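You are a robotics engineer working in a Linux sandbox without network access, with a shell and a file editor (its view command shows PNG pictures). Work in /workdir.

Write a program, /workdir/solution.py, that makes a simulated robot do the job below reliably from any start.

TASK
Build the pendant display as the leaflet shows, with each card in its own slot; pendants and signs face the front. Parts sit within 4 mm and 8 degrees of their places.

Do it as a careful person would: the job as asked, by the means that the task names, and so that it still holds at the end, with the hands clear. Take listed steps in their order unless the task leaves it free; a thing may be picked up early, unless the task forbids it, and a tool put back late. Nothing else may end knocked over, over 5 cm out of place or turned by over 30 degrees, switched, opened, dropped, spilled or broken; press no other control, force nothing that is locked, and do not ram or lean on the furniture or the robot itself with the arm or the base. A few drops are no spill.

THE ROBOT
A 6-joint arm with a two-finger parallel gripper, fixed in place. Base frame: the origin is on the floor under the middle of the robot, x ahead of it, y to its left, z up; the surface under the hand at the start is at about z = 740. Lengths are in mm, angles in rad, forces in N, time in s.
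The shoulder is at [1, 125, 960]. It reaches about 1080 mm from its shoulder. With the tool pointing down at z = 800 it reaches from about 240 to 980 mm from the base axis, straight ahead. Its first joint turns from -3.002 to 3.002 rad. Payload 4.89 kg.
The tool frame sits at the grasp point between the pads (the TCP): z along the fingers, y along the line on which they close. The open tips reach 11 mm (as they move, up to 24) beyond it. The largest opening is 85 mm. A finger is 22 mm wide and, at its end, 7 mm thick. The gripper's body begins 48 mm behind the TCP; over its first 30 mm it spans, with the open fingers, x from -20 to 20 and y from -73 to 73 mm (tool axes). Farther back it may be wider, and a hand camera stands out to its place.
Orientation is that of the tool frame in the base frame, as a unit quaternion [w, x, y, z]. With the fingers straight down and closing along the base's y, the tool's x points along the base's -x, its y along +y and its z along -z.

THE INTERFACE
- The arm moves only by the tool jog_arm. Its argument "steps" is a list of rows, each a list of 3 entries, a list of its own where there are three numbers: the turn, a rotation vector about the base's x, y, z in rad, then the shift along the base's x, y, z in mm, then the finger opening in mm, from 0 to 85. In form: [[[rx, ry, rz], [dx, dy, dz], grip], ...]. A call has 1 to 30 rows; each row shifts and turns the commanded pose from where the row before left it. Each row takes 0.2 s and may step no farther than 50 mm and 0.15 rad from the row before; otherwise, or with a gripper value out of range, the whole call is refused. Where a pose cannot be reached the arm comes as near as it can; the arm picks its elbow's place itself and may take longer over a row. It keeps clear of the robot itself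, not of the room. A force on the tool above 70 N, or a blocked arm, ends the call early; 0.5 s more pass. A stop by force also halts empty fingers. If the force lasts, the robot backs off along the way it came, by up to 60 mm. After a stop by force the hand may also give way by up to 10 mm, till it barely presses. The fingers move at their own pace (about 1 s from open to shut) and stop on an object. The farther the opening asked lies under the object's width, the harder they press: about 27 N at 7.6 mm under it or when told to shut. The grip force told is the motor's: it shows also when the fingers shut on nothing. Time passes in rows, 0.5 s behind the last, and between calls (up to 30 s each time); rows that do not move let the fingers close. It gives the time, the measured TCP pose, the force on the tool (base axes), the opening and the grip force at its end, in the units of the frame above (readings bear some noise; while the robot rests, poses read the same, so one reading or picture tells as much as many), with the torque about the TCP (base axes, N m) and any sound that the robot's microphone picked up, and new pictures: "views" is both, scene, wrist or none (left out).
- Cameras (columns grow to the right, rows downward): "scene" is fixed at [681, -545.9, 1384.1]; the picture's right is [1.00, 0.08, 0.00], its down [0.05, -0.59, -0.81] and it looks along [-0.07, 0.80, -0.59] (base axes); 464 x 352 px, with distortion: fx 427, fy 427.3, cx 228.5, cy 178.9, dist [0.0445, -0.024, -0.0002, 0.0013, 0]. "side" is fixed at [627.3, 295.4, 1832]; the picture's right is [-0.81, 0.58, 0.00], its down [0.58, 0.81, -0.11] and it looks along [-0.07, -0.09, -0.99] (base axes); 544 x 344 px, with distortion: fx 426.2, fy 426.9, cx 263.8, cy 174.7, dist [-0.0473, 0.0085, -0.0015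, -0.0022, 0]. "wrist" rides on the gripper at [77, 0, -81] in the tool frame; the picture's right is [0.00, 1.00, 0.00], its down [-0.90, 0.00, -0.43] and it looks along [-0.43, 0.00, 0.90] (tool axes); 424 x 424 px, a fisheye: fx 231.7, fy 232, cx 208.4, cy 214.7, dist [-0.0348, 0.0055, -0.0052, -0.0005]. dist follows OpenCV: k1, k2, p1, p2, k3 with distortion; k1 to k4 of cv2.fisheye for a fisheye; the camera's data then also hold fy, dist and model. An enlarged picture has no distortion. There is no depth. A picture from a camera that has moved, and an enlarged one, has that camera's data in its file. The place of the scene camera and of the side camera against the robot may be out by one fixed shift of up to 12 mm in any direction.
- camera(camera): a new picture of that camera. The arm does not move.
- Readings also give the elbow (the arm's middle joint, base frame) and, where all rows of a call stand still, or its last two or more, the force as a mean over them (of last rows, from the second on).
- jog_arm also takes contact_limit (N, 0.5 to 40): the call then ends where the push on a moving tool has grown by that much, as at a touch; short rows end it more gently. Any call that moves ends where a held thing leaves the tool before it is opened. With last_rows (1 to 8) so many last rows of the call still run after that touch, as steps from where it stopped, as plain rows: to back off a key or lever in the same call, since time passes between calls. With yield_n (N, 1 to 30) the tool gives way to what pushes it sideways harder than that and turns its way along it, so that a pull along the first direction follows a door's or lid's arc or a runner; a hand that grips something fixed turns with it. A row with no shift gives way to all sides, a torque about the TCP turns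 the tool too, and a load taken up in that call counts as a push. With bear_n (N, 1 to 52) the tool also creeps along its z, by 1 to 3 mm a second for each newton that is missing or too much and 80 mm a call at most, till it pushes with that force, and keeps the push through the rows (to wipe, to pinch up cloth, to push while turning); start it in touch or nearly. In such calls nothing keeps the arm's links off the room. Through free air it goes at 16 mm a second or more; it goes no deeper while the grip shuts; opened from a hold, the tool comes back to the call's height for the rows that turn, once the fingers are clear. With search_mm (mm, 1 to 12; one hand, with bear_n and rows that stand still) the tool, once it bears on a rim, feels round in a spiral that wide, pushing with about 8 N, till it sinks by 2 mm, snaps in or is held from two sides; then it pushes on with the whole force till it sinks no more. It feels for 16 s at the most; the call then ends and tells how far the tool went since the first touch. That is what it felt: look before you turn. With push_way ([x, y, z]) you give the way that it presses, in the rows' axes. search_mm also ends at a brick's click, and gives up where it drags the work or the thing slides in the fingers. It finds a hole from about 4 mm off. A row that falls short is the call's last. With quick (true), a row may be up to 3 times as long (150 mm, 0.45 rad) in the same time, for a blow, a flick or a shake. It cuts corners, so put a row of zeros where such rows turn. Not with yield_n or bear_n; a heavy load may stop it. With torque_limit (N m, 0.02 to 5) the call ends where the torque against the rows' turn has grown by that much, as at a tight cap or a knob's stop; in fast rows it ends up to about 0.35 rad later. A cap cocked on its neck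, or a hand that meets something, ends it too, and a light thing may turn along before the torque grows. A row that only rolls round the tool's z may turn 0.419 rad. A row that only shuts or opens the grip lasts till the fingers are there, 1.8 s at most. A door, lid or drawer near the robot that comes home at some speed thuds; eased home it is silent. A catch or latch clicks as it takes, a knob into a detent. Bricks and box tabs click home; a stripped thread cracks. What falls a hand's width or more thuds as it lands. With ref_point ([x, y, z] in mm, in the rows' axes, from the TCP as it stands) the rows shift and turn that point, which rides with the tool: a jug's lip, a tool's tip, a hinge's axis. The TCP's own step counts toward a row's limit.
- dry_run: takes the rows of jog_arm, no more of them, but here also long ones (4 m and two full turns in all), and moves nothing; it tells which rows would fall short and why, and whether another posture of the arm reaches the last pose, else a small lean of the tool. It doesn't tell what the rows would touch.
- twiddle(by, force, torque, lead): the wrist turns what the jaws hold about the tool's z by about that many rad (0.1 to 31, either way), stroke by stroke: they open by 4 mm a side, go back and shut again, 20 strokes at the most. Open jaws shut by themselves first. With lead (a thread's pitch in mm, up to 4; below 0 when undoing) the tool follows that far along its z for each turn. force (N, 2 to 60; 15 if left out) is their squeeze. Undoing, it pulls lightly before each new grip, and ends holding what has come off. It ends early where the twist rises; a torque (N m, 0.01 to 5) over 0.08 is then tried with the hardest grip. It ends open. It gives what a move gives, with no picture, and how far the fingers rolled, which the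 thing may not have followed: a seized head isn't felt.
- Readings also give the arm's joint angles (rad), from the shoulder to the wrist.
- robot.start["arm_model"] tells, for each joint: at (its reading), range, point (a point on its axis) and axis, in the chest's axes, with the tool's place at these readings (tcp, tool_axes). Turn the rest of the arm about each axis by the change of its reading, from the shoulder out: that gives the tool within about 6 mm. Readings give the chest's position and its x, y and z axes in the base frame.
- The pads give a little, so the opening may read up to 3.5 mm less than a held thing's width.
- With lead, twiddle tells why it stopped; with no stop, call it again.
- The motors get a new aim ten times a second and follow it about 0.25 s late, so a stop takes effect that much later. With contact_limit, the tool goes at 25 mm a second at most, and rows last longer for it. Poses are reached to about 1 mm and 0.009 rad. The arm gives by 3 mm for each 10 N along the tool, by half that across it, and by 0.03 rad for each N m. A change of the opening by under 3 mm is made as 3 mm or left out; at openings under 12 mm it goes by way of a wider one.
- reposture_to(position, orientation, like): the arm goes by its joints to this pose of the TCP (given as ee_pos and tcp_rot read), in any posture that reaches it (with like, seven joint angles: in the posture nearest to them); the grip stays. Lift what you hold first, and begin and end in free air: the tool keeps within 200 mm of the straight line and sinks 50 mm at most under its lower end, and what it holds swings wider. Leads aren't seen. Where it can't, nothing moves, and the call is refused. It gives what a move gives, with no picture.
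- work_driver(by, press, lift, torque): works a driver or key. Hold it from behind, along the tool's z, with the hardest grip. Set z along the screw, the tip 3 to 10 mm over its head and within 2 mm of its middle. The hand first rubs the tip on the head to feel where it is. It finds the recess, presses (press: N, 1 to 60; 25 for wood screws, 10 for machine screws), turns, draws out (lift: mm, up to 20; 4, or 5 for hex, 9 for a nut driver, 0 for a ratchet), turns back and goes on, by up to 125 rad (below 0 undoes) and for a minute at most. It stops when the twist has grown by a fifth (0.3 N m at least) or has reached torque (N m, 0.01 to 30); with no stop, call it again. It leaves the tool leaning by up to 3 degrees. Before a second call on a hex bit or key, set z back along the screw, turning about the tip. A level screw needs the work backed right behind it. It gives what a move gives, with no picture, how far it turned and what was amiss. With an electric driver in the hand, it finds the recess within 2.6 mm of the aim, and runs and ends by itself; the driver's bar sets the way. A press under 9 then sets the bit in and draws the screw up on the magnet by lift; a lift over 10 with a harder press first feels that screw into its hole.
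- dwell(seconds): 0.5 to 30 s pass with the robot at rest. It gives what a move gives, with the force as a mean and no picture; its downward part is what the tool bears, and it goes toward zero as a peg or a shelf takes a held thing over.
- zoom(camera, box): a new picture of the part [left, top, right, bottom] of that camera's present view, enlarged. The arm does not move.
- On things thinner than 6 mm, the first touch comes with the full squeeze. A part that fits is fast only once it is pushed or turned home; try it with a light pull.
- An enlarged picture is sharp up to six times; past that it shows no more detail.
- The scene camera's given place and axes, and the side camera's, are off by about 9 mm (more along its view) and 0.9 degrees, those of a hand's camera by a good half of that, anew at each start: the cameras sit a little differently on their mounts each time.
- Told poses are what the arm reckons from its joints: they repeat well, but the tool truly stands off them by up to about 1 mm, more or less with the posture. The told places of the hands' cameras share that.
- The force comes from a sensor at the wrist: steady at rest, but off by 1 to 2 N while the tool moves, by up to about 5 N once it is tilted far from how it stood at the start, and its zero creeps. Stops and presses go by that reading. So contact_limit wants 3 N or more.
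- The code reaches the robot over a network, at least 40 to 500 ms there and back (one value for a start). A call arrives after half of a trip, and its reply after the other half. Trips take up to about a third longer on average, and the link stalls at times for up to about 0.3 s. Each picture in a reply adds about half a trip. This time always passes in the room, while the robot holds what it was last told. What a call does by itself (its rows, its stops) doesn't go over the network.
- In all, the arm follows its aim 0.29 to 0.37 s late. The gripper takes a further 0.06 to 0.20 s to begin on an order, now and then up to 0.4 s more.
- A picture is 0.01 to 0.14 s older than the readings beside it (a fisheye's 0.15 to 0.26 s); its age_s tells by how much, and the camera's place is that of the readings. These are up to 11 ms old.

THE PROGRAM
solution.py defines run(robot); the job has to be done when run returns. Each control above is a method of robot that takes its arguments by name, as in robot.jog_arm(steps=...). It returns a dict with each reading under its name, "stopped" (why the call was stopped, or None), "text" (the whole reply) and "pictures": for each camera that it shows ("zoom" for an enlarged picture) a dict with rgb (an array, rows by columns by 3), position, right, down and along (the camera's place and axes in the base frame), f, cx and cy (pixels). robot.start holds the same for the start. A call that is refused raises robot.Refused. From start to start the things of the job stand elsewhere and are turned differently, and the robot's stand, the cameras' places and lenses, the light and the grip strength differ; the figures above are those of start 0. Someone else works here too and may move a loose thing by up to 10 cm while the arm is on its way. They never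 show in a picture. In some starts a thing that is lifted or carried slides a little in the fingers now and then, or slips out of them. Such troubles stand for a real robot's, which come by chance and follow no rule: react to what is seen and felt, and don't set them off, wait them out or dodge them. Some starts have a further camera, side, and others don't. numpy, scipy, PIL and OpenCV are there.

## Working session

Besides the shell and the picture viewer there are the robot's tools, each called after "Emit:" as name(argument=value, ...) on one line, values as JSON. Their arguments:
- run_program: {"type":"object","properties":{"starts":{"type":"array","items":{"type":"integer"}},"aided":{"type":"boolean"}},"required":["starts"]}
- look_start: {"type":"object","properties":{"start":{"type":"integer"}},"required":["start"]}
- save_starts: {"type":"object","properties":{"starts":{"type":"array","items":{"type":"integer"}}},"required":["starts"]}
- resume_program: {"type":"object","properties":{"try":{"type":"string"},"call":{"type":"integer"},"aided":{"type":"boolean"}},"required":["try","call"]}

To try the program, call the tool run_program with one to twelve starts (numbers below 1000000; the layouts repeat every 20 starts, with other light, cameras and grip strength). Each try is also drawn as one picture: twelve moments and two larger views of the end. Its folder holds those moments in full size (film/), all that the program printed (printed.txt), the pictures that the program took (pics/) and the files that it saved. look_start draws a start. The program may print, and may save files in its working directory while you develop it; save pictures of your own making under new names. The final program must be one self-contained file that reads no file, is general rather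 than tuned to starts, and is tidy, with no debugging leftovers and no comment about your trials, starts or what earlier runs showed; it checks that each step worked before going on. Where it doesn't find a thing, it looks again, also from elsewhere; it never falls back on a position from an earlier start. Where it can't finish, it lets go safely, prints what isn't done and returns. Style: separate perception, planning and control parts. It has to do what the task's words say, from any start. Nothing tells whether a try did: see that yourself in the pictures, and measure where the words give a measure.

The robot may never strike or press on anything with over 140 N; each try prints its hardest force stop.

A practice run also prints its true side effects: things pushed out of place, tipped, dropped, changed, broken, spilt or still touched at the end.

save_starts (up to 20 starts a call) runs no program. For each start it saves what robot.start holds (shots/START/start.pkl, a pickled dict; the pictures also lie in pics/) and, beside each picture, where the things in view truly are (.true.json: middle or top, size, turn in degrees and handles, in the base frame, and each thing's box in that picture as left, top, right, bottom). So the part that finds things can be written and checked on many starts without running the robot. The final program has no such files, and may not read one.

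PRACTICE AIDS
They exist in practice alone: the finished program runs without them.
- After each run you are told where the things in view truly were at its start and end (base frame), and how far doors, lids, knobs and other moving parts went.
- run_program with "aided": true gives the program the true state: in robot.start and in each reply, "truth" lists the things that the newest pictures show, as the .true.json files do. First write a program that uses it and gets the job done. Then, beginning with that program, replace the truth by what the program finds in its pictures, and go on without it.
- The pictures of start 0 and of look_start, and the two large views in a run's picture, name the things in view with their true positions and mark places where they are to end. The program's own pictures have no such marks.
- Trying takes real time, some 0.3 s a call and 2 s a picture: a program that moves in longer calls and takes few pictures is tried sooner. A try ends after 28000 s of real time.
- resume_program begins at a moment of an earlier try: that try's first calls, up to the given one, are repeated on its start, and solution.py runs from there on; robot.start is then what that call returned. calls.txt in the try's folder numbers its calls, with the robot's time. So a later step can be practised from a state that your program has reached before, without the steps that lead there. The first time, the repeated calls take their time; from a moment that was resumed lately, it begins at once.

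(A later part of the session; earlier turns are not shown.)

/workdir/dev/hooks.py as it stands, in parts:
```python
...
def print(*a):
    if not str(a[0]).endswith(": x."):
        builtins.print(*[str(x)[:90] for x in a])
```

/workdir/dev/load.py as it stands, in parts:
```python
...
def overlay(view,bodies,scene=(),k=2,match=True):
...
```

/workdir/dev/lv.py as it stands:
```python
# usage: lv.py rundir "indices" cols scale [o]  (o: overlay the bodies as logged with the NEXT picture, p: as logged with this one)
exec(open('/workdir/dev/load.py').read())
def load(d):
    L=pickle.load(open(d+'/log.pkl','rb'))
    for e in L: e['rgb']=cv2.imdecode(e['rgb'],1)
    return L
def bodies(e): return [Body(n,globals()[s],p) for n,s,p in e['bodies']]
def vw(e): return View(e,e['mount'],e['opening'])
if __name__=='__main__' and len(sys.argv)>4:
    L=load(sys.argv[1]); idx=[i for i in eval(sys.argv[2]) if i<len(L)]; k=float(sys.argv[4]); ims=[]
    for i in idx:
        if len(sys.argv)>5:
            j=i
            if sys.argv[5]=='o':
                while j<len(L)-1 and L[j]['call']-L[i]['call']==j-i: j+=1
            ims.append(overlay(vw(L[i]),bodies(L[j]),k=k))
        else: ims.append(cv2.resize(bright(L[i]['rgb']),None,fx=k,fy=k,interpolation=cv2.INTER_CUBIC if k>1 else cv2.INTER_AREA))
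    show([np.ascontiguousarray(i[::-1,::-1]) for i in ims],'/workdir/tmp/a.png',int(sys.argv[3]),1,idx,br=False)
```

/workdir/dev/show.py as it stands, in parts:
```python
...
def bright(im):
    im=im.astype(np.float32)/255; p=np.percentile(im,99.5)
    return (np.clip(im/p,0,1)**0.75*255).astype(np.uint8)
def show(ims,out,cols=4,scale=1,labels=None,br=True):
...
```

View /workdir/tmp/a.png

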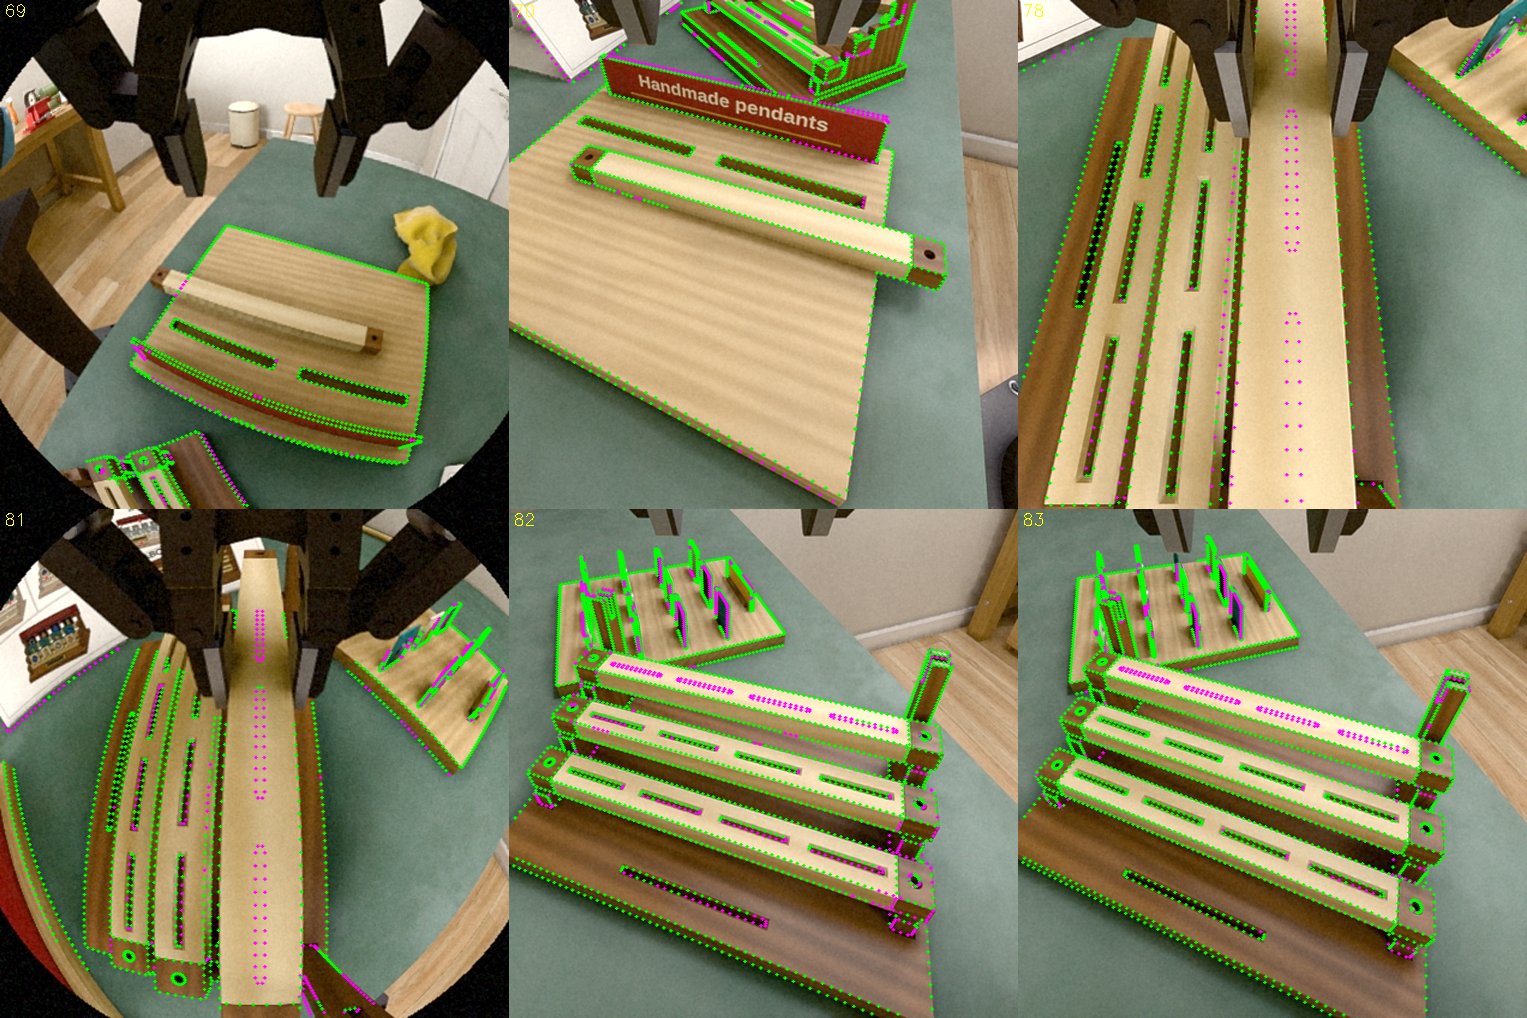

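```bash
cd /workdir; python3 dev/lv.py runs/019_start30 "[12,13,54,56,57,58,59,60,61]" 3 1.2 p; sed -n 250,300p src/35_finding.py; cat src/20_models.py
```

```text
    """The rails that stand or lie on the table or on one of the boards."""
    fits = []
    for floor in (table, table + BOARD):
        for half, height, roll in ((12, 18, np.eye(4)), (9, 24, shift(0, 9, 12) @ spin(x=np.pi / 2))):
            for _, frame in top.find(rail_clues(half, height), floor, HALF_TURN, wanted + 2):
                rail = Body("rail", RAIL, frame @ roll)
                below = rays_hit(rail.middle, rail.middle - [[0, 0, 20]], boxes_of(scene), skin=-4)[0]
                if (below or floor == table) and clearance(rail.boxes, boxes_of(scene)) > -8:
                    fits.append((locate(views, rail, scene, 6), rail))
    rails = []
    for fit, rail in sorted(fits, key=lambda pair: -pair[0]):
        note("rail?", round(fit, 2), rail.middle.round(), rail.pose[2, 2].round(1))  # dev
        if fit > 0.5 and len(rails) < wanted and clearance(rail.boxes, boxes_of(scene + rails)) > -3:
            rails.append(rail)
    return rails


CARD_TINTS = {"black": (0.42, 0.05, -2.1), "teal": (-1.5, 0.1, -0.3), "white": (0.35, -0.04, 0.45)}
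BLUE, ORANGE, BRASS = (-0.3, 0.8, -0.8), (0.9, -1.8, -0.4), (0.67, -2.4, -0.1)


def colour_at(view, body, points):
    return np.median(view.sample(view.project(apply(body.pose, points))[None])[0], 0)


def card_misfits(view, card, reference):
    """How badly a card's face fits each name, by the card's colour and by its pendant's middle and flanks."""
    def misfit(seen, wanted):
        return np.linalg.norm((seen - wanted) * (1, 0.5, 0.6))

    ground, middle, flanks = (tints(colour_at(view, card, points), reference) for points in (
        face_spots((-16, -13, 13, 16), (48, 53), -1), face_spots((-1, 1), (29, 31, 33), -3), face_spots((-7, 7), 31, -3)))
    pendants = {"ring": (ground, flanks), "round": (BLUE, BLUE), "diamond": (ORANGE, ORANGE), "bar": (BRASS, ground)}
    return {f"{colour} {pendant} card": misfit(ground, tint) + misfit(middle, centre) + 0.5 * misfit(flanks, sides)
            for colour, tint in CARD_TINTS.items() for pendant, (centre, sides) in pendants.items()}


def name_cards(views, cards, table_colour):
    """Gives each card its name, using every name once. Tells how many were not each card's first choice."""
    costs = 0
    for view in views:
        table = [card_misfits(view, card, table_colour * view.table_colour[1] / table_colour[1]) for card in cards]
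        costs = costs + np.array([list(row.values()) for row in table])
    choices = linear_sum_assignment(costs)[1]
    for card, choice in zip(cards, choices):
        card.name = list(table[0])[choice]
    note("names", (choices != costs.argmin(1)).sum(), np.diff(np.sort(costs, 1)[:, :2]).min())  # dev
    return int((choices != costs.argmin(1)).sum())

# ======================================================================
# Models. A part's origin is the middle of its underside, x runs along
# its long side, y towards its back and z up.
# ======================================================================

def loop(corners):
    corners = [np.array(c, float) for c in corners]
    return list(zip(corners, corners[1:] + corners[:1]))


def rim(x, y, z, at=(0, 0)):
    """The outline of a level rectangle with these half sizes."""
    return loop([(at[0] + a * x, at[1] + b * y, z) for a, b in ((-1, -1), (1, -1), (1, 1), (-1, 1))])


def circle(radius, at, corners=10):
    return [(at[0] + radius * np.cos(a), at[1] + radius * np.sin(a)) for a in np.arange(corners) * 2 * np.pi / corners]


def plate(outline, half):
    """The edges of an upright plate with this outline in x and z."""
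    faces = [edge for y in (-half, half) for edge in loop([(x, y, z) for x, z in outline])]
    return faces + [((x, -half, z), (x, half, z)) for x, z in outline]


def rounded_plate(x, half, height, radius):
    """The edges of an upright rectangular plate with rounded corners."""
    cut = 0.3 * radius
    right = [(x - radius, 0), (x - cut, cut), (x, radius), (x, height - radius), (x - cut, height - cut),
             (x - radius, height)]
    outline = right + [(-a, b) for a, b in reversed(right)]
    return plate(outline, half)[:24] + [((a, -half, b), (a, half, b)) for a, b in outline[1::3]]


def spots(xs, ys, z):
    return np.array([(x, y, z) for x in np.atleast_1d(xs) for y in np.atleast_1d(ys)], float)


def face_spots(xs, heights, y):
    return spots(xs, heights, y)[:, [0, 2, 1]]


class Shape:
    """A part's solid boxes, and the points along its edges that pictures are searched for.

    rods are round bars, seen by their flanks; sunk edges lie in a recess of the top;
    marks are spots on a pattern that tells the part's front and top from its other faces.
    """

    def __init__(self, boxes, edges, spacing, rods=(), sunk=(), marks=None):
        self.boxes, self.marks = np.array(boxes), marks
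        self.corners = corners_of(self.boxes).reshape(-1, 3)
        self.low, self.high = self.corners.min(0), self.corners.max(0)
        self.middle, self.half = (self.low + self.high) / 2, (self.high - self.low) / 2
        lines = [(a, b, 0.0, 0.0) for a, b in edges]
        lines += [(a, b, side * radius, 0.0) for a, b, radius in rods for side in (-1, 1)]
        lines += [(a, b, 0.0, BOARD - a[2]) for a, b in sunk]
        rows = []
        for a, b, radius, depth in lines:
            a, b = np.array(a, float), np.array(b, float)
            length = np.linalg.norm(b - a)
            count = max(round(length / spacing), min(round(length / 1.2), 3), 1)
            rows += [np.r_[a + (b - a) * (i + 0.5) / count, (b - a) / length, radius, depth] for i in range(count)]
        rows = np.array(rows).reshape(-1, 8)
        self.points, self.tangents, self.radii, self.depths = rows[:, :3], rows[:, 3:6], rows[:, 6], rows[:, 7]


def figure(y, *outlines):
    """Outlines in x and z that stand out this far from the middle of a card."""
    return Shape(CARD.boxes, [edge for outline in outlines for edge in loop([(x, y, z) for x, z in outline])], 2.5)


TABLE_HEIGHT = 740.0                                    # roughly; it is measured at each start
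BOARD = 18.0                                            # thickness of base, tray, rack and rails
GROOVE, NAME_SLOT, SOCKET = 10.0, 10.0, 14.0             # depths: for the sides, the nameplate, all other slots
GROOVE_X, GROOVE_Y, NAME_SLOT_Y = 130.0, 15.0, -68.0
STEPS = ((-46.0, 24.0), (-10.0, 46.0), (26.0, 68.0))    # a side's pegs: place along it, height of the step
PEG = 12.5
FORK_X, FORK_FLOOR, FORK_TOP = 54.0, 110.0, 132.0
NOTCH = 8.0                                             # the header's notches sit astride the forks' floors
SLOT_X = (-90.0, -30.0, 30.0, 90.0)
RACK_SLOTS = [(x, y) for y in (-62.0, -10.0, 42.0, 94.0) for x in (-72.0, 0.0, 72.0)]
TRAY_SLOTS, LONG_SLOT_Y = ((-76.0, -52.0), (76.0, -52.0)), -103.0

BASE = Shape([box(145, 85, (0, BOARD))], rim(145, 85, BOARD) + rim(145, 85, 0), 5,
             sunk=[e for x in (-GROOVE_X, GROOVE_X) for e in rim(6.3, 62.3, BOARD - 1.3, (x, GROOVE_Y))]
             + rim(50.5, 1.8, BOARD - 1.3, (0, NAME_SLOT_Y)))
SIDE = Shape([box(62, 6, (0, 24)), box((-26, 62), 6, (0, 46)), box((10, 62), 6, (0, 68)), box((46, 62), 6, (0, 110)),
              box((46, 51.7), 6, (0, 132)), box((56.3, 62), 6, (0, 132))],
             plate([(-62, 0), (-62, 24), (-26, 24), (-26, 46), (10, 46), (10, 68), (46, 68), (46, 132), (50.4, 132),
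                    (51.7, 130.5), (51.7, 110), (56.3, 110), (56.3, 130.5), (57.6, 132), (62, 132), (62, 0)], 6), 3,
             rods=[((x, 0, z + 1), (x, 0, z + 9), 2.5) for x, z in STEPS])
RAIL = Shape([box(140, 12, (0, BOARD))],
             plate([(-140, 0), (-140, BOARD), (140, BOARD), (140, 0)], 12)
             + [e for x in (-120, 120) for e in loop([(x, -12, 0), (x, -12, BOARD), (x, 12, BOARD), (x, 12, 0)])]
             + [e for x in (-GROOVE_X, GROOVE_X) for e in loop([(*p, BOARD) for p in circle(3.2, (x, 0))])], 4,
             sunk=[e for x in SLOT_X for e in rim(22.3, 1.4, BOARD - 1.6, (x, 0))],
             marks=spots(np.add.outer(SLOT_X, (-10, 10)).ravel(), (-6, 0, 6), BOARD))
HEADER = Shape([box(142, 2, (0, 58))], rounded_plate(142, 2, 58, 3), 4, marks=face_spots(np.arange(-90, 90, 3), 41, -2))
NAMEPLATE = Shape([box(50, 1.5, (0, 32))], plate([(-50, 0), (-50, 32), (50, 32), (50, 0)], 1.5), 2.5,
                  marks=face_spots(np.linspace(-32, 32, 15), (22.5, 26.5, 30), -1.5))
CARD = Shape([box(22, 1, (0, 62))], rounded_plate(22, 1, 62, 2.5), 3)
PENDANTS = {"ring": figure(-2.6, circle(13, (0, 33), 18), circle(8, (0, 33), 14)),
            "round": figure(-4.1, circle(13, (0, 33), 18), circle(11, (0, 33), 16)),
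            "diamond": figure(-2.8, [(0, 48), (12, 33), (0, 18), (-12, 33)]),
            "bar": figure(-2.3, [(-5, 47.5), (5, 47.5), (5, 18.5), (-5, 18.5)])}
BAIL = figure(-2.5, circle(2.6, (0, 48.7), 20))
TRAY = Shape([box(155, 122, (0, BOARD))], rim(155, 122, BOARD) + rim(155, 122, 0), 6,
             sunk=[e for slot in TRAY_SLOTS for e in rim(62.3, 6.3, BOARD - 1.3, slot)]
             + rim(142.5, 2.3, BOARD - 1.3, (0, LONG_SLOT_Y)))
RACK = Shape([box(110, 132, (0, BOARD))], rim(110, 132, BOARD) + rim(110, 132, 0), 5,
             sunk=[e for slot in RACK_SLOTS for e in rim(22.3, 1.4, BOARD - 1.6, slot)])
LEAFLET = Shape([box(213, (0, 60), (0, 304))], loop([(-213, 0, 0), (213, 0, 0), (213, 0, 304), (-213, 0, 304)]), 8)
PLATES = (CARD, NAMEPLATE, HEADER)
LEAFLET_LEAN = spin(x=-31 * DEG)
FLIPS = [spin(*np.pi * axis) for axis in np.eye(4)[:, :3]]  # the turns that leave a box's outline as it is

CAMERA_IN_TOOL = pose((77, 0, -82), (0, -25.4 * DEG, 0)) @ spin(z=np.pi / 2)
POINTING_DOWN = spin(y=np.pi)


def fingertip(opening):
    """How far the fingertips reach beyond the tool's origin."""
    return np.sqrt(57.5 ** 2 - (opening / 2 - 5.5) ** 2) - 33.2


def finger_boxes(opening):
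    """Both fingers with their linkages, in the tool's frame."""
    half, tip = opening / 2, fingertip(opening)
    crank = 0.8 * (1 - opening / 85) - 0.12
    pivot, knuckle = (half + 7.7, tip - 44.5), (half + 27, tip - 50.5)
    elbow = (33 + 32 * np.cos(crank), -84 + 32 * np.sin(crank))
    finger = np.array([box(11, (half, half + 7), (tip - 38, tip)),
                       box(11, (half + 6, half + 12), (tip - 38, tip - 11)),
                       bar((half + 7, tip - 42), (half + 29, tip - 49), 11, 5.5),
                       bar(np.add(knuckle, (-2, 3)), np.add(elbow, (2, -3)), 13, 6.5),
                       bar(np.add(pivot, (0, 5)), (13, -78), 19.5, 6.5),
                       bar(elbow, (30, -84), 13, 8)])
    return np.concatenate([finger, spin(z=np.pi) @ finger])


def hand_boxes(opening):
    """The whole hand with its camera, in the tool's frame."""
    return np.concatenate([finger_boxes(opening), [box(20, 32, (-78, -48)), box(40, 44, (-150, -76)),
                                                   box((30, 120), 22, (-125, -70)), box((-66, -30), 30, (-150, -88)),
                                                   box(48, 48, (-300, -140))]])


class Body:
    """A thing in the room, with its pose as far as it is known; likely is a pose that tells its way round."""

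    def __init__(self, name, shape, frame=None):
        self.name, self.shape, self.pose, self.likely = name, shape, frame, frame

    @property
    def boxes(self):
        return self.pose @ self.shape.boxes

    @property
    def corners(self):
        return apply(self.pose, self.shape.corners)

    @property
    def middle(self):
        return apply(self.pose, self.shape.middle)

    def at(self, frame):
        return Body(self.name, self.shape, frame)

    def turned(self, turn):
        """Its pose after a turn about its own middle."""
        return self.pose @ shift(*self.shape.middle) @ turn @ shift(*-self.shape.middle)

    def distance_to(self, frame):
        """How far the corner that is farthest from its place in that pose would have to go."""
        return np.linalg.norm(self.corners - apply(frame, self.shape.corners), axis=1).max()


def stood(shape, turn):
    """The pose of a part that is turned like this, with its middle over the origin and its lowest point there."""
    frame = turn @ shift(*-shape.middle)
    return shift(z=-apply(frame, shape.corners)[:, 2].min()) @ frame


def joined(bodies, origin):
    """Bodies that move as one, about this origin."""
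    shape = Shape(inverse(origin) @ boxes_of(bodies), (), 1)
    frames = [inverse(origin) @ body.pose for body in bodies]
    shape.middle = np.zeros(3)
    shape.points = np.concatenate([apply(frame, b.shape.points) for frame, b in zip(frames, bodies)])
    shape.tangents = np.concatenate([b.shape.tangents @ frame[:3, :3].T for frame, b in zip(frames, bodies)])
    shape.radii = np.concatenate([body.shape.radii for body in bodies])
    shape.depths = np.concatenate([body.shape.depths for body in bodies])
    return Body(bodies[0].name, shape, origin)


def boxes_of(bodies):
    return np.concatenate([body.boxes for body in bodies])
```

View /workdir/tmp/a.png

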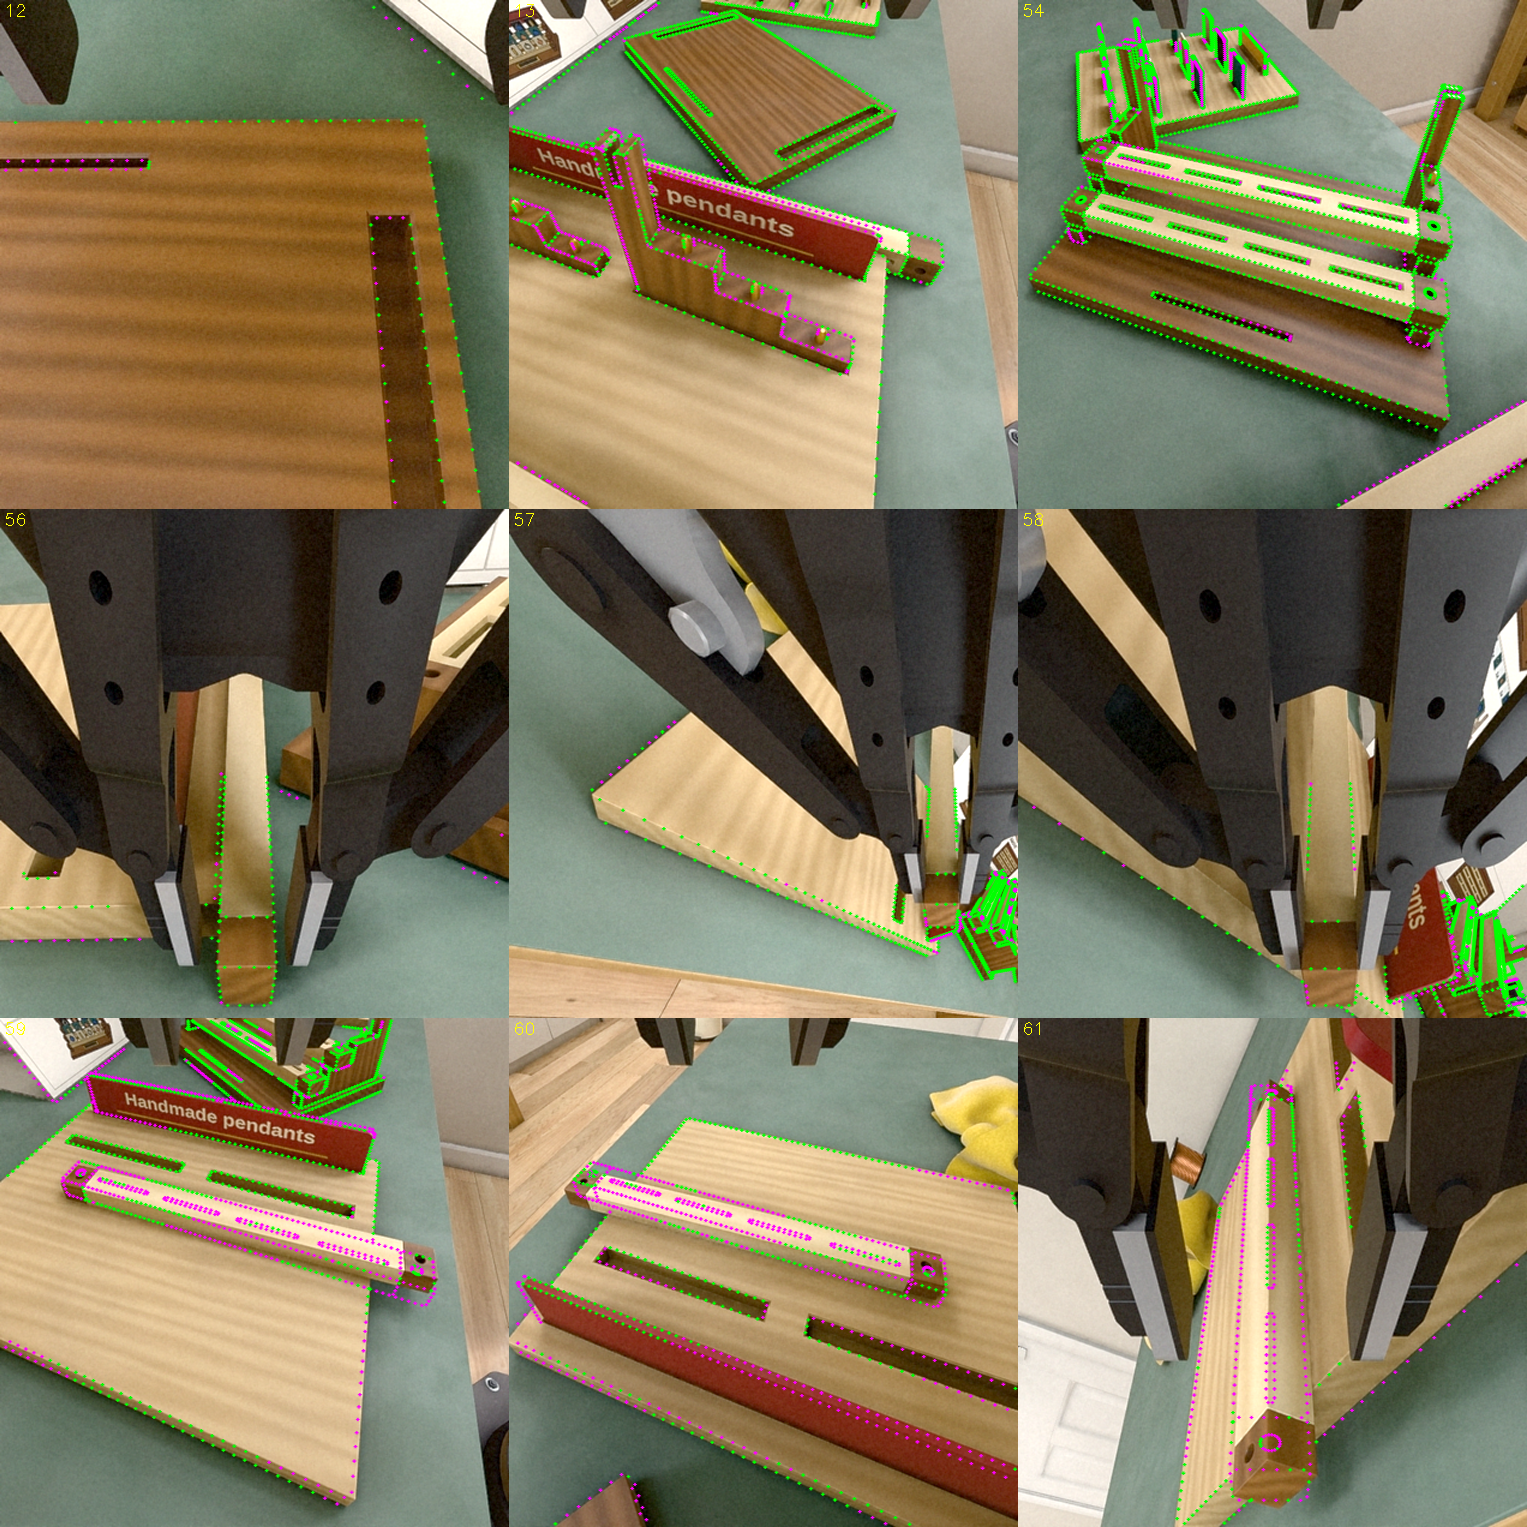

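```bash
cd /workdir; python3 - <<'E'
import sys
sys.argv=['x']
exec(open('/workdir/dev/lv.py').read())
L=load('runs/019_start30')[:90]
for i in range(8,18): print(i,L[i]['call'],L[i]['rgb'].shape)
ims=[]
for i in (13,14):
    ims.append(cv2.resize(bright(L[i]['rgb']),None,fx=1.7,fy=1.7,interpolation=cv2.INTER_CUBIC))
    ims.append(overlay(vw(L[i]),bodies(L[15]),k=1.7))
show([np.ascontiguousarray(i[::-1,::-1]) for i in ims],'/workdir/tmp/a.png',2,1,[13,13,14,14],br=False)
import pickle
pickle.dump(pickle.load(open('runs/019_start30/log.pkl','rb'))[:130],open('tmp/s30.pkl','wb'))
E
cat src/30_vision.py; cat dev/hooks.py
```

```text
8 18 (424, 424, 3)
9 21 (424, 424, 3)
10 24 (424, 424, 3)
11 26 (424, 424, 3)
12 28 (424, 424, 3)
13 31 (424, 424, 3)
14 34 (424, 424, 3)
15 36 (424, 424, 3)
16 39 (424, 424, 3)
17 40 (424, 424, 3)

# ======================================================================
# Perception: pictures, and fitting the models' edges to them
# ======================================================================

class View:
    """One picture with its camera. mount is how the camera truly sits against its told place."""

    def __init__(self, picture, mount=None, opening=None):
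        self.rgb = np.asarray(picture["rgb"], np.float32)
        axes = np.array([picture["right"], picture["down"], picture["along"]], float).T
        self.told = pose(picture["position"], turn_of(axes))
        self.mount = np.eye(4) if mount is None else mount
        self.focal = np.array([picture["f"], picture.get("fy", picture["f"])], float)
        self.centre = np.array([picture["cx"], picture["cy"]]) - 0.5
        self.dist = np.array(picture.get("dist", np.zeros(5)), float)
        self.fisheye = picture.get("model") == "fisheye"
        self.size = np.array(self.rgb.shape[1::-1])
        self.smooth = cv2.GaussianBlur(self.rgb, (0, 0), 0.7)
        self.floor = 0.25 * np.percentile(self.rgb.mean(2), 80) + 4
        self.free = self.field_of_view(opening)

    @property
    def camera(self):
        return self.told @ self.mount

    @property
    def tool(self):
        return self.told @ inverse(CAMERA_IN_TOOL)

    def lens(self, points):
        """Pixels of points given in the camera's frame."""
        flat, depth, k = points[..., :2], points[..., 2:], self.dist
        if self.fisheye:
            radius = np.linalg.norm(flat, axis=-1, keepdims=True) + 1e-9
            angle = np.minimum(np.arctan2(radius, depth), 1.4)
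            square = angle ** 2
            flat = flat / radius * angle * (1 + square * (k[0] + square * (k[1] + square * (k[2] + square * k[3]))))
        else:
            flat = flat / np.maximum(depth, 1.0)
            if k.any():
                square = np.minimum((flat ** 2).sum(-1, keepdims=True), 1.0)
                flat = flat * (1 + square * (k[0] + square * k[1]))
        return self.centre + self.focal * flat

    def project(self, points):
        return self.lens(apply(inverse(self.camera), points))

    def field_of_view(self, opening, margin=1.0):
        """The pixels that show the room, not the lens's rim or the gripper with a margin in mm round it."""
        free = np.zeros(self.rgb.shape[:2], np.uint8)
        free[2:-2, 2:-2] = 1
        if self.fisheye:
            rows, columns = np.indices(free.shape)
            free[np.hypot(columns - self.centre[0], rows - self.centre[1]) > 0.98 * self.focal[0]] = 0
        if opening is not None:
            boxes = np.concatenate([finger_boxes(opening), [box(22, 46, (-100, -46))]])
            grown = 1 + margin / np.linalg.norm(boxes[:, :3, :3], axis=1)
            boxes[:, :3, :3] *= grown[:, None]
            self.paint(free, inverse(CAMERA_IN_TOOL @ self.mount) @ boxes, 0)
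        return free.astype(bool)

    def paint(self, image, boxes, value):
        """Fills the outlines of boxes that are given in the camera's frame."""
        for corners in corners_of(boxes):
            points = np.concatenate([(corners[:, None] * part + corners[None] * (1 - part)).reshape(-1, 3)
                                     for part in (0.25, 0.5)])
            pixels = np.clip(self.lens(points), -9999, 9999).round().astype(np.int32)
            cv2.fillConvexPoly(image, cv2.convexHull(pixels), value)

    def shows(self, pixels):
        whole = np.clip(np.rint(pixels), 0, self.size - 1).astype(int)
        return self.free[whole[..., 1], whole[..., 0]]

    def hidden(self, points, bodies):
        """Which points lie behind one of the bodies."""
        return rays_hit(self.camera[:3, 3], points, boxes_of(bodies))

    def edges(self):
        return edge_field(self.smooth, self.floor) * self.free[..., None]

    def table_colour(self):
        """The colour of the table, which is the least red of the large surfaces."""
        colours = self.smooth[self.free & (self.smooth[..., 1] > 0.5 * self.floor)] + 2
        redness = colours[:, 0] / colours[:, 1]
        low, high = np.percentile(redness, (5, 30))
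        return np.median(colours[(redness >= low) & (redness <= high)], 0)

    def borrow_table_colour(self, whole):
        """An enlarged picture may show no table; it learns its colour from the whole picture of the same view."""
        pixels = np.argwhere(self.free)[None, ::37, ::-1]
        rays = np.dstack([(pixels - self.centre) / self.focal, np.ones(pixels.shape[:2])])
        own, other = self.sample(pixels)[0], whole.sample(whole.project(apply(self.camera, 300 * rays)))[0]
        self.table_colour = whole.table_colour * np.median((own + 2) / (other + 2), 0)

    def sample(self, pixels, image=None):
        pixels = pixels.astype(np.float32)
        image = self.smooth if image is None else image
        return cv2.remap(image, pixels[..., 0], pixels[..., 1], cv2.INTER_LINEAR, borderMode=cv2.BORDER_REPLICATE)


class Trace:
    """The edge points of one body that one picture should show."""

    def __init__(self, view, body, scene):
        self.view, self.body, shape = view, body, body.shape
        sight = unit(shape.points - apply(inverse(body.pose), view.camera[:3, 3]))
        across = np.cross(shape.tangents, sight)
        points = shape.points + unit(across) * shape.radii[:, None]
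        keep = view.shows(view.project(apply(body.pose, points))) & (np.linalg.norm(across, axis=1) > 0.2)
        raised = points + shape.depths[:, None] * UP
        keep[keep] = ~view.hidden(apply(body.pose, raised[keep]), [body] + [b for b in scene if b is not body])
        self.points, self.tangents = points[keep], shape.tangents[keep]

    def linearise(self):
        """Pixels, edge normals, and how the edges move along these with the body's and the camera's pose."""
        view = self.view
        relative = inverse(view.camera) @ self.body.pose
        seen = apply(relative, self.points)
        self.pixels = view.lens(seen)
        slopes = np.stack([(view.lens(seen + 0.1 * e) - self.pixels) / 0.1 for e in np.eye(3)], -1)
        along = unit(np.einsum("nij,nj->ni", slopes, self.tangents @ relative[:3, :3].T))
        self.normals = along[:, ::-1] * [-1, 1]
        pull = np.einsum("ni,nij->nj", self.normals, slopes)
        self.scale = np.linalg.norm(pull, axis=1)
        own = pull @ relative[:3, :3]
        self.by_body = np.hstack([own, np.cross(self.points, own)])
        self.by_camera = -np.hstack([pull, np.cross(seen, pull)])

    def profiles(self, reach):
        """Edge contrast at each whole pixel within reach along the normals."""
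        steps = np.arange(-reach - 1, reach + 2)[None, :, None]
        line = self.pixels[:, None] + steps * self.normals[:, None]
        along = self.normals[:, None, ::-1] * [1, -1]
        colours = np.mean([self.view.sample(line + t * along) for t in (-2.4, -1.2, 0, 1.2, 2.4)], 0)
        slope = np.linalg.norm(colours[:, 2:] - colours[:, :-2], axis=2)
        return slope * self.view.shows(line[:, 1:-1]), colours[:, 1:-1].mean(2) + self.view.floor

    def match(self, blur):
        """For each point the offset of the likeliest edge in the picture, and how distinct that is."""
        spread = np.maximum(blur * self.scale, 1.2)[:, None]
        reach = int(min(2.5 * spread.max(), 40)) + 1
        slope, level = self.profiles(reach)
        left, mid, right = slope[:, :-2], slope[:, 1:-1], slope[:, 2:]
        offsets = np.arange(1 - reach, reach) + 0.5 * (left - right) / np.minimum(left + right - 2 * mid, -1e-6)
        strength = distinct(mid / level[:, 1:-1]) * (mid >= left) * (mid > right)
        best = np.arange(len(mid)), (strength * np.exp(-0.5 * np.minimum((offsets / spread) ** 2, 60))).argmax(1)
        self.offsets, self.spread = np.clip(offsets[best], -reach, reach), spread[:, 0]
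        self.strength = strength[best]


def distinct(contrast):
    return contrast ** 2 / (contrast ** 2 + 0.1 ** 2)


def edge_field(colours, floor):
    """At each pixel the doubled direction across the edge there, as long as that edge is distinct."""
    across, down = (cv2.Sobel(colours, cv2.CV_32F, *way, scale=0.25) for way in ((1, 0), (0, 1)))
    xx, yy, xy = (across ** 2).sum(2), (down ** 2).sum(2), (across * down).sum(2)
    return np.dstack([xx - yy, 2 * xy]) / (xx + yy + (0.1 * (colours.mean(2) + floor)) ** 2)[..., None]


def doubled(normals):
    x, y = normals[..., 0], normals[..., 1]
    return np.stack([x * x - y * y, 2 * x * y], -1)


def search(views, body, scene, spans, cell):
    """Tries a grid of moves up to spans (six numbers, own axes) about the body's middle and takes the best."""
    size = np.abs(body.shape.corners - body.shape.middle).max(0)
    strides = cell / np.r_[1, 1, 1, np.hypot(np.roll(size, 1), np.roll(size, 2))]
    moves = np.array(list(itertools.product(*(np.arange(-n, n + 1) for n in np.rint(spans / strides))))) * strides
    turns = Rotation.from_rotvec(moves[:, 3:]).as_matrix()
    scores = -0.5 * ((moves / np.maximum(spans, 1e-9)) ** 2).sum(1)
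    for view in views:
        trace = Trace(view, body, scene)
        if not len(trace.points):
            continue
        trace.linearise()
        field = cv2.GaussianBlur(view.edges, (0, 0), max(0.4 * cell * np.median(trace.scale), 0.5))
        some = slice(0, None, 1 + len(moves) * len(trace.points) // 8000000)
        for batch in (slice(first, first + 2000) for first in range(0, len(moves), 2000)):
            points = (trace.points[some] - body.shape.middle) @ turns[batch].transpose(0, 2, 1) + moves[batch, None, :3]
            pixels = view.project(apply(body.pose, points + body.shape.middle))
            scores[batch] += some.step * np.einsum("kni,ni->k", view.sample(pixels, field), doubled(trace.normals[some]))
    body.pose = body.turned(pose(*np.split(moves[scores.argmax()], 2)))


def support(views, body, scene):
    """The share of a body's edge points that the pictures bear out, of those that they should show."""
    found = []
    for view in views:
        trace = Trace(view, body, scene)
        if len(trace.points):
            trace.linearise()
            trace.match(0.3)
            found.extend(trace.strength * (np.abs(trace.offsets) < trace.spread))
    return sum(found) / (len(found) + 5)


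def refine(views, freedom, scene=(), blurs=(1.5, 1.0, 0.7, 0.5, 0.35, 0.3), mount_freedom=None):
    """Moves bodies onto the pictures' edges, and gives how far each has been moved.

    freedom maps each body to how far it is likely to be off (six numbers, its own axes).
    With mount_freedom the camera's seat is fitted as well, and each arm pose may be off a little.
    """
    bodies = list(freedom)
    scene = bodies + [b for b in scene if b not in freedom]
    priors = [freedom[b] for b in bodies]
    stands = [] if mount_freedom is None else list(views)
    if stands:
        priors += [mount_freedom] + [(0.2, 0.2, 0.2, 5e-4, 5e-4, 5e-4)] * len(stands)
    weights = 1 / np.maximum(np.concatenate(priors), 1e-7) ** 2
    moved = np.zeros(len(weights))
    for blur in blurs:
        traces = [t for t in (Trace(v, b, scene) for v in views for b in bodies) if len(t.points)]
        for _ in range(2):
            normal, right = np.diag(weights), -weights * moved
            for trace in traces:
                trace.linearise()
                trace.match(blur)
                trust = trace.strength * np.maximum(1 - (trace.offsets / (2.2 * trace.spread)) ** 2, 0) ** 2
                trust = trust / (1.0 + (0.2 * trace.scale) ** 2)
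                rows = np.zeros((len(trust), len(priors), 6))
                rows[:, bodies.index(trace.body)] = trace.by_body
                if stands:
                    rows[:, len(bodies)] = rows[:, len(bodies) + 1 + stands.index(trace.view)] = trace.by_camera
                rows = rows.reshape(len(trust), -1)
                normal += rows.T @ (rows * trust[:, None])
                right += rows.T @ (trust * trace.offsets)
            step = np.linalg.solve(normal, right)
            moved += step
            step = step.reshape(-1, 6)
            for body, change in zip(bodies, step):
                body.pose = body.pose @ pose(change[:3], change[3:])
            for view in stands:
                change = step[len(bodies)] + step[len(bodies) + 1 + stands.index(view)]
                view.mount = view.mount @ pose(change[:3], change[3:])
    return moved.reshape(-1, 6)



# ---------------------------------------------------------------- dev hooks
import pickle, traceback
np.set_printoptions(precision=3, suppress=True, linewidth=200)
NOTES, LOG, CALLS = [], [], [0]
ORDER = lambda seats: seats


def note(*a):
    NOTES.append("[%d|%d] " % (CALLS[0], len(LOG) - 1) + " ".join(str(x) for x in a).replace("np.float64", "").replace("np.float32", ""))


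_run, _Builder = run, Builder


class Spy:
    def __init__(self, robot):
        self.robot, self.start, self.Refused, self.builder, self.last = robot, robot.start, robot.Refused, None, {}

    def __getattr__(self, name):
        def call(**k):
            r = getattr(self.robot, name)(**k)
            CALLS[0] += 1
            for p in r["pictures"].values():
                b = self.builder
                bodies = [(x.name, [n for n, s in globals().items() if s is x.shape][0], x.pose.copy()) for x in b.world.bodies()]
                LOG.append(dict(p, rgb=cv2.imencode(".png", p["rgb"])[1], call=CALLS[0], mount=b.pilot.mount, opening=b.pilot.opening,
                                bodies=bodies, held=b.pilot.held.name if b.pilot.held else None, grasp=b.pilot.grasp, truth=r.get("truth")))
            return r
        return call


def run(robot):
    spy = Spy(robot)
    global Builder

    class Builder(_Builder):
        def __init__(self, robot):
            super().__init__(robot)
            spy.builder = self
    try:
        _run(spy)
    except BaseException as e:
        note("CRASH", traceback.format_exc()[-900:])
        print("CRASH", repr(e))
    open("notes.txt", "w").write("\n".join(NOTES) + "\n")
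    pickle.dump(LOG, open("log.pkl", "wb"))


import builtins
def print(*a):
    if not str(a[0]).endswith(": x."):
        builtins.print(*[str(x)[:90] for x in a])
```

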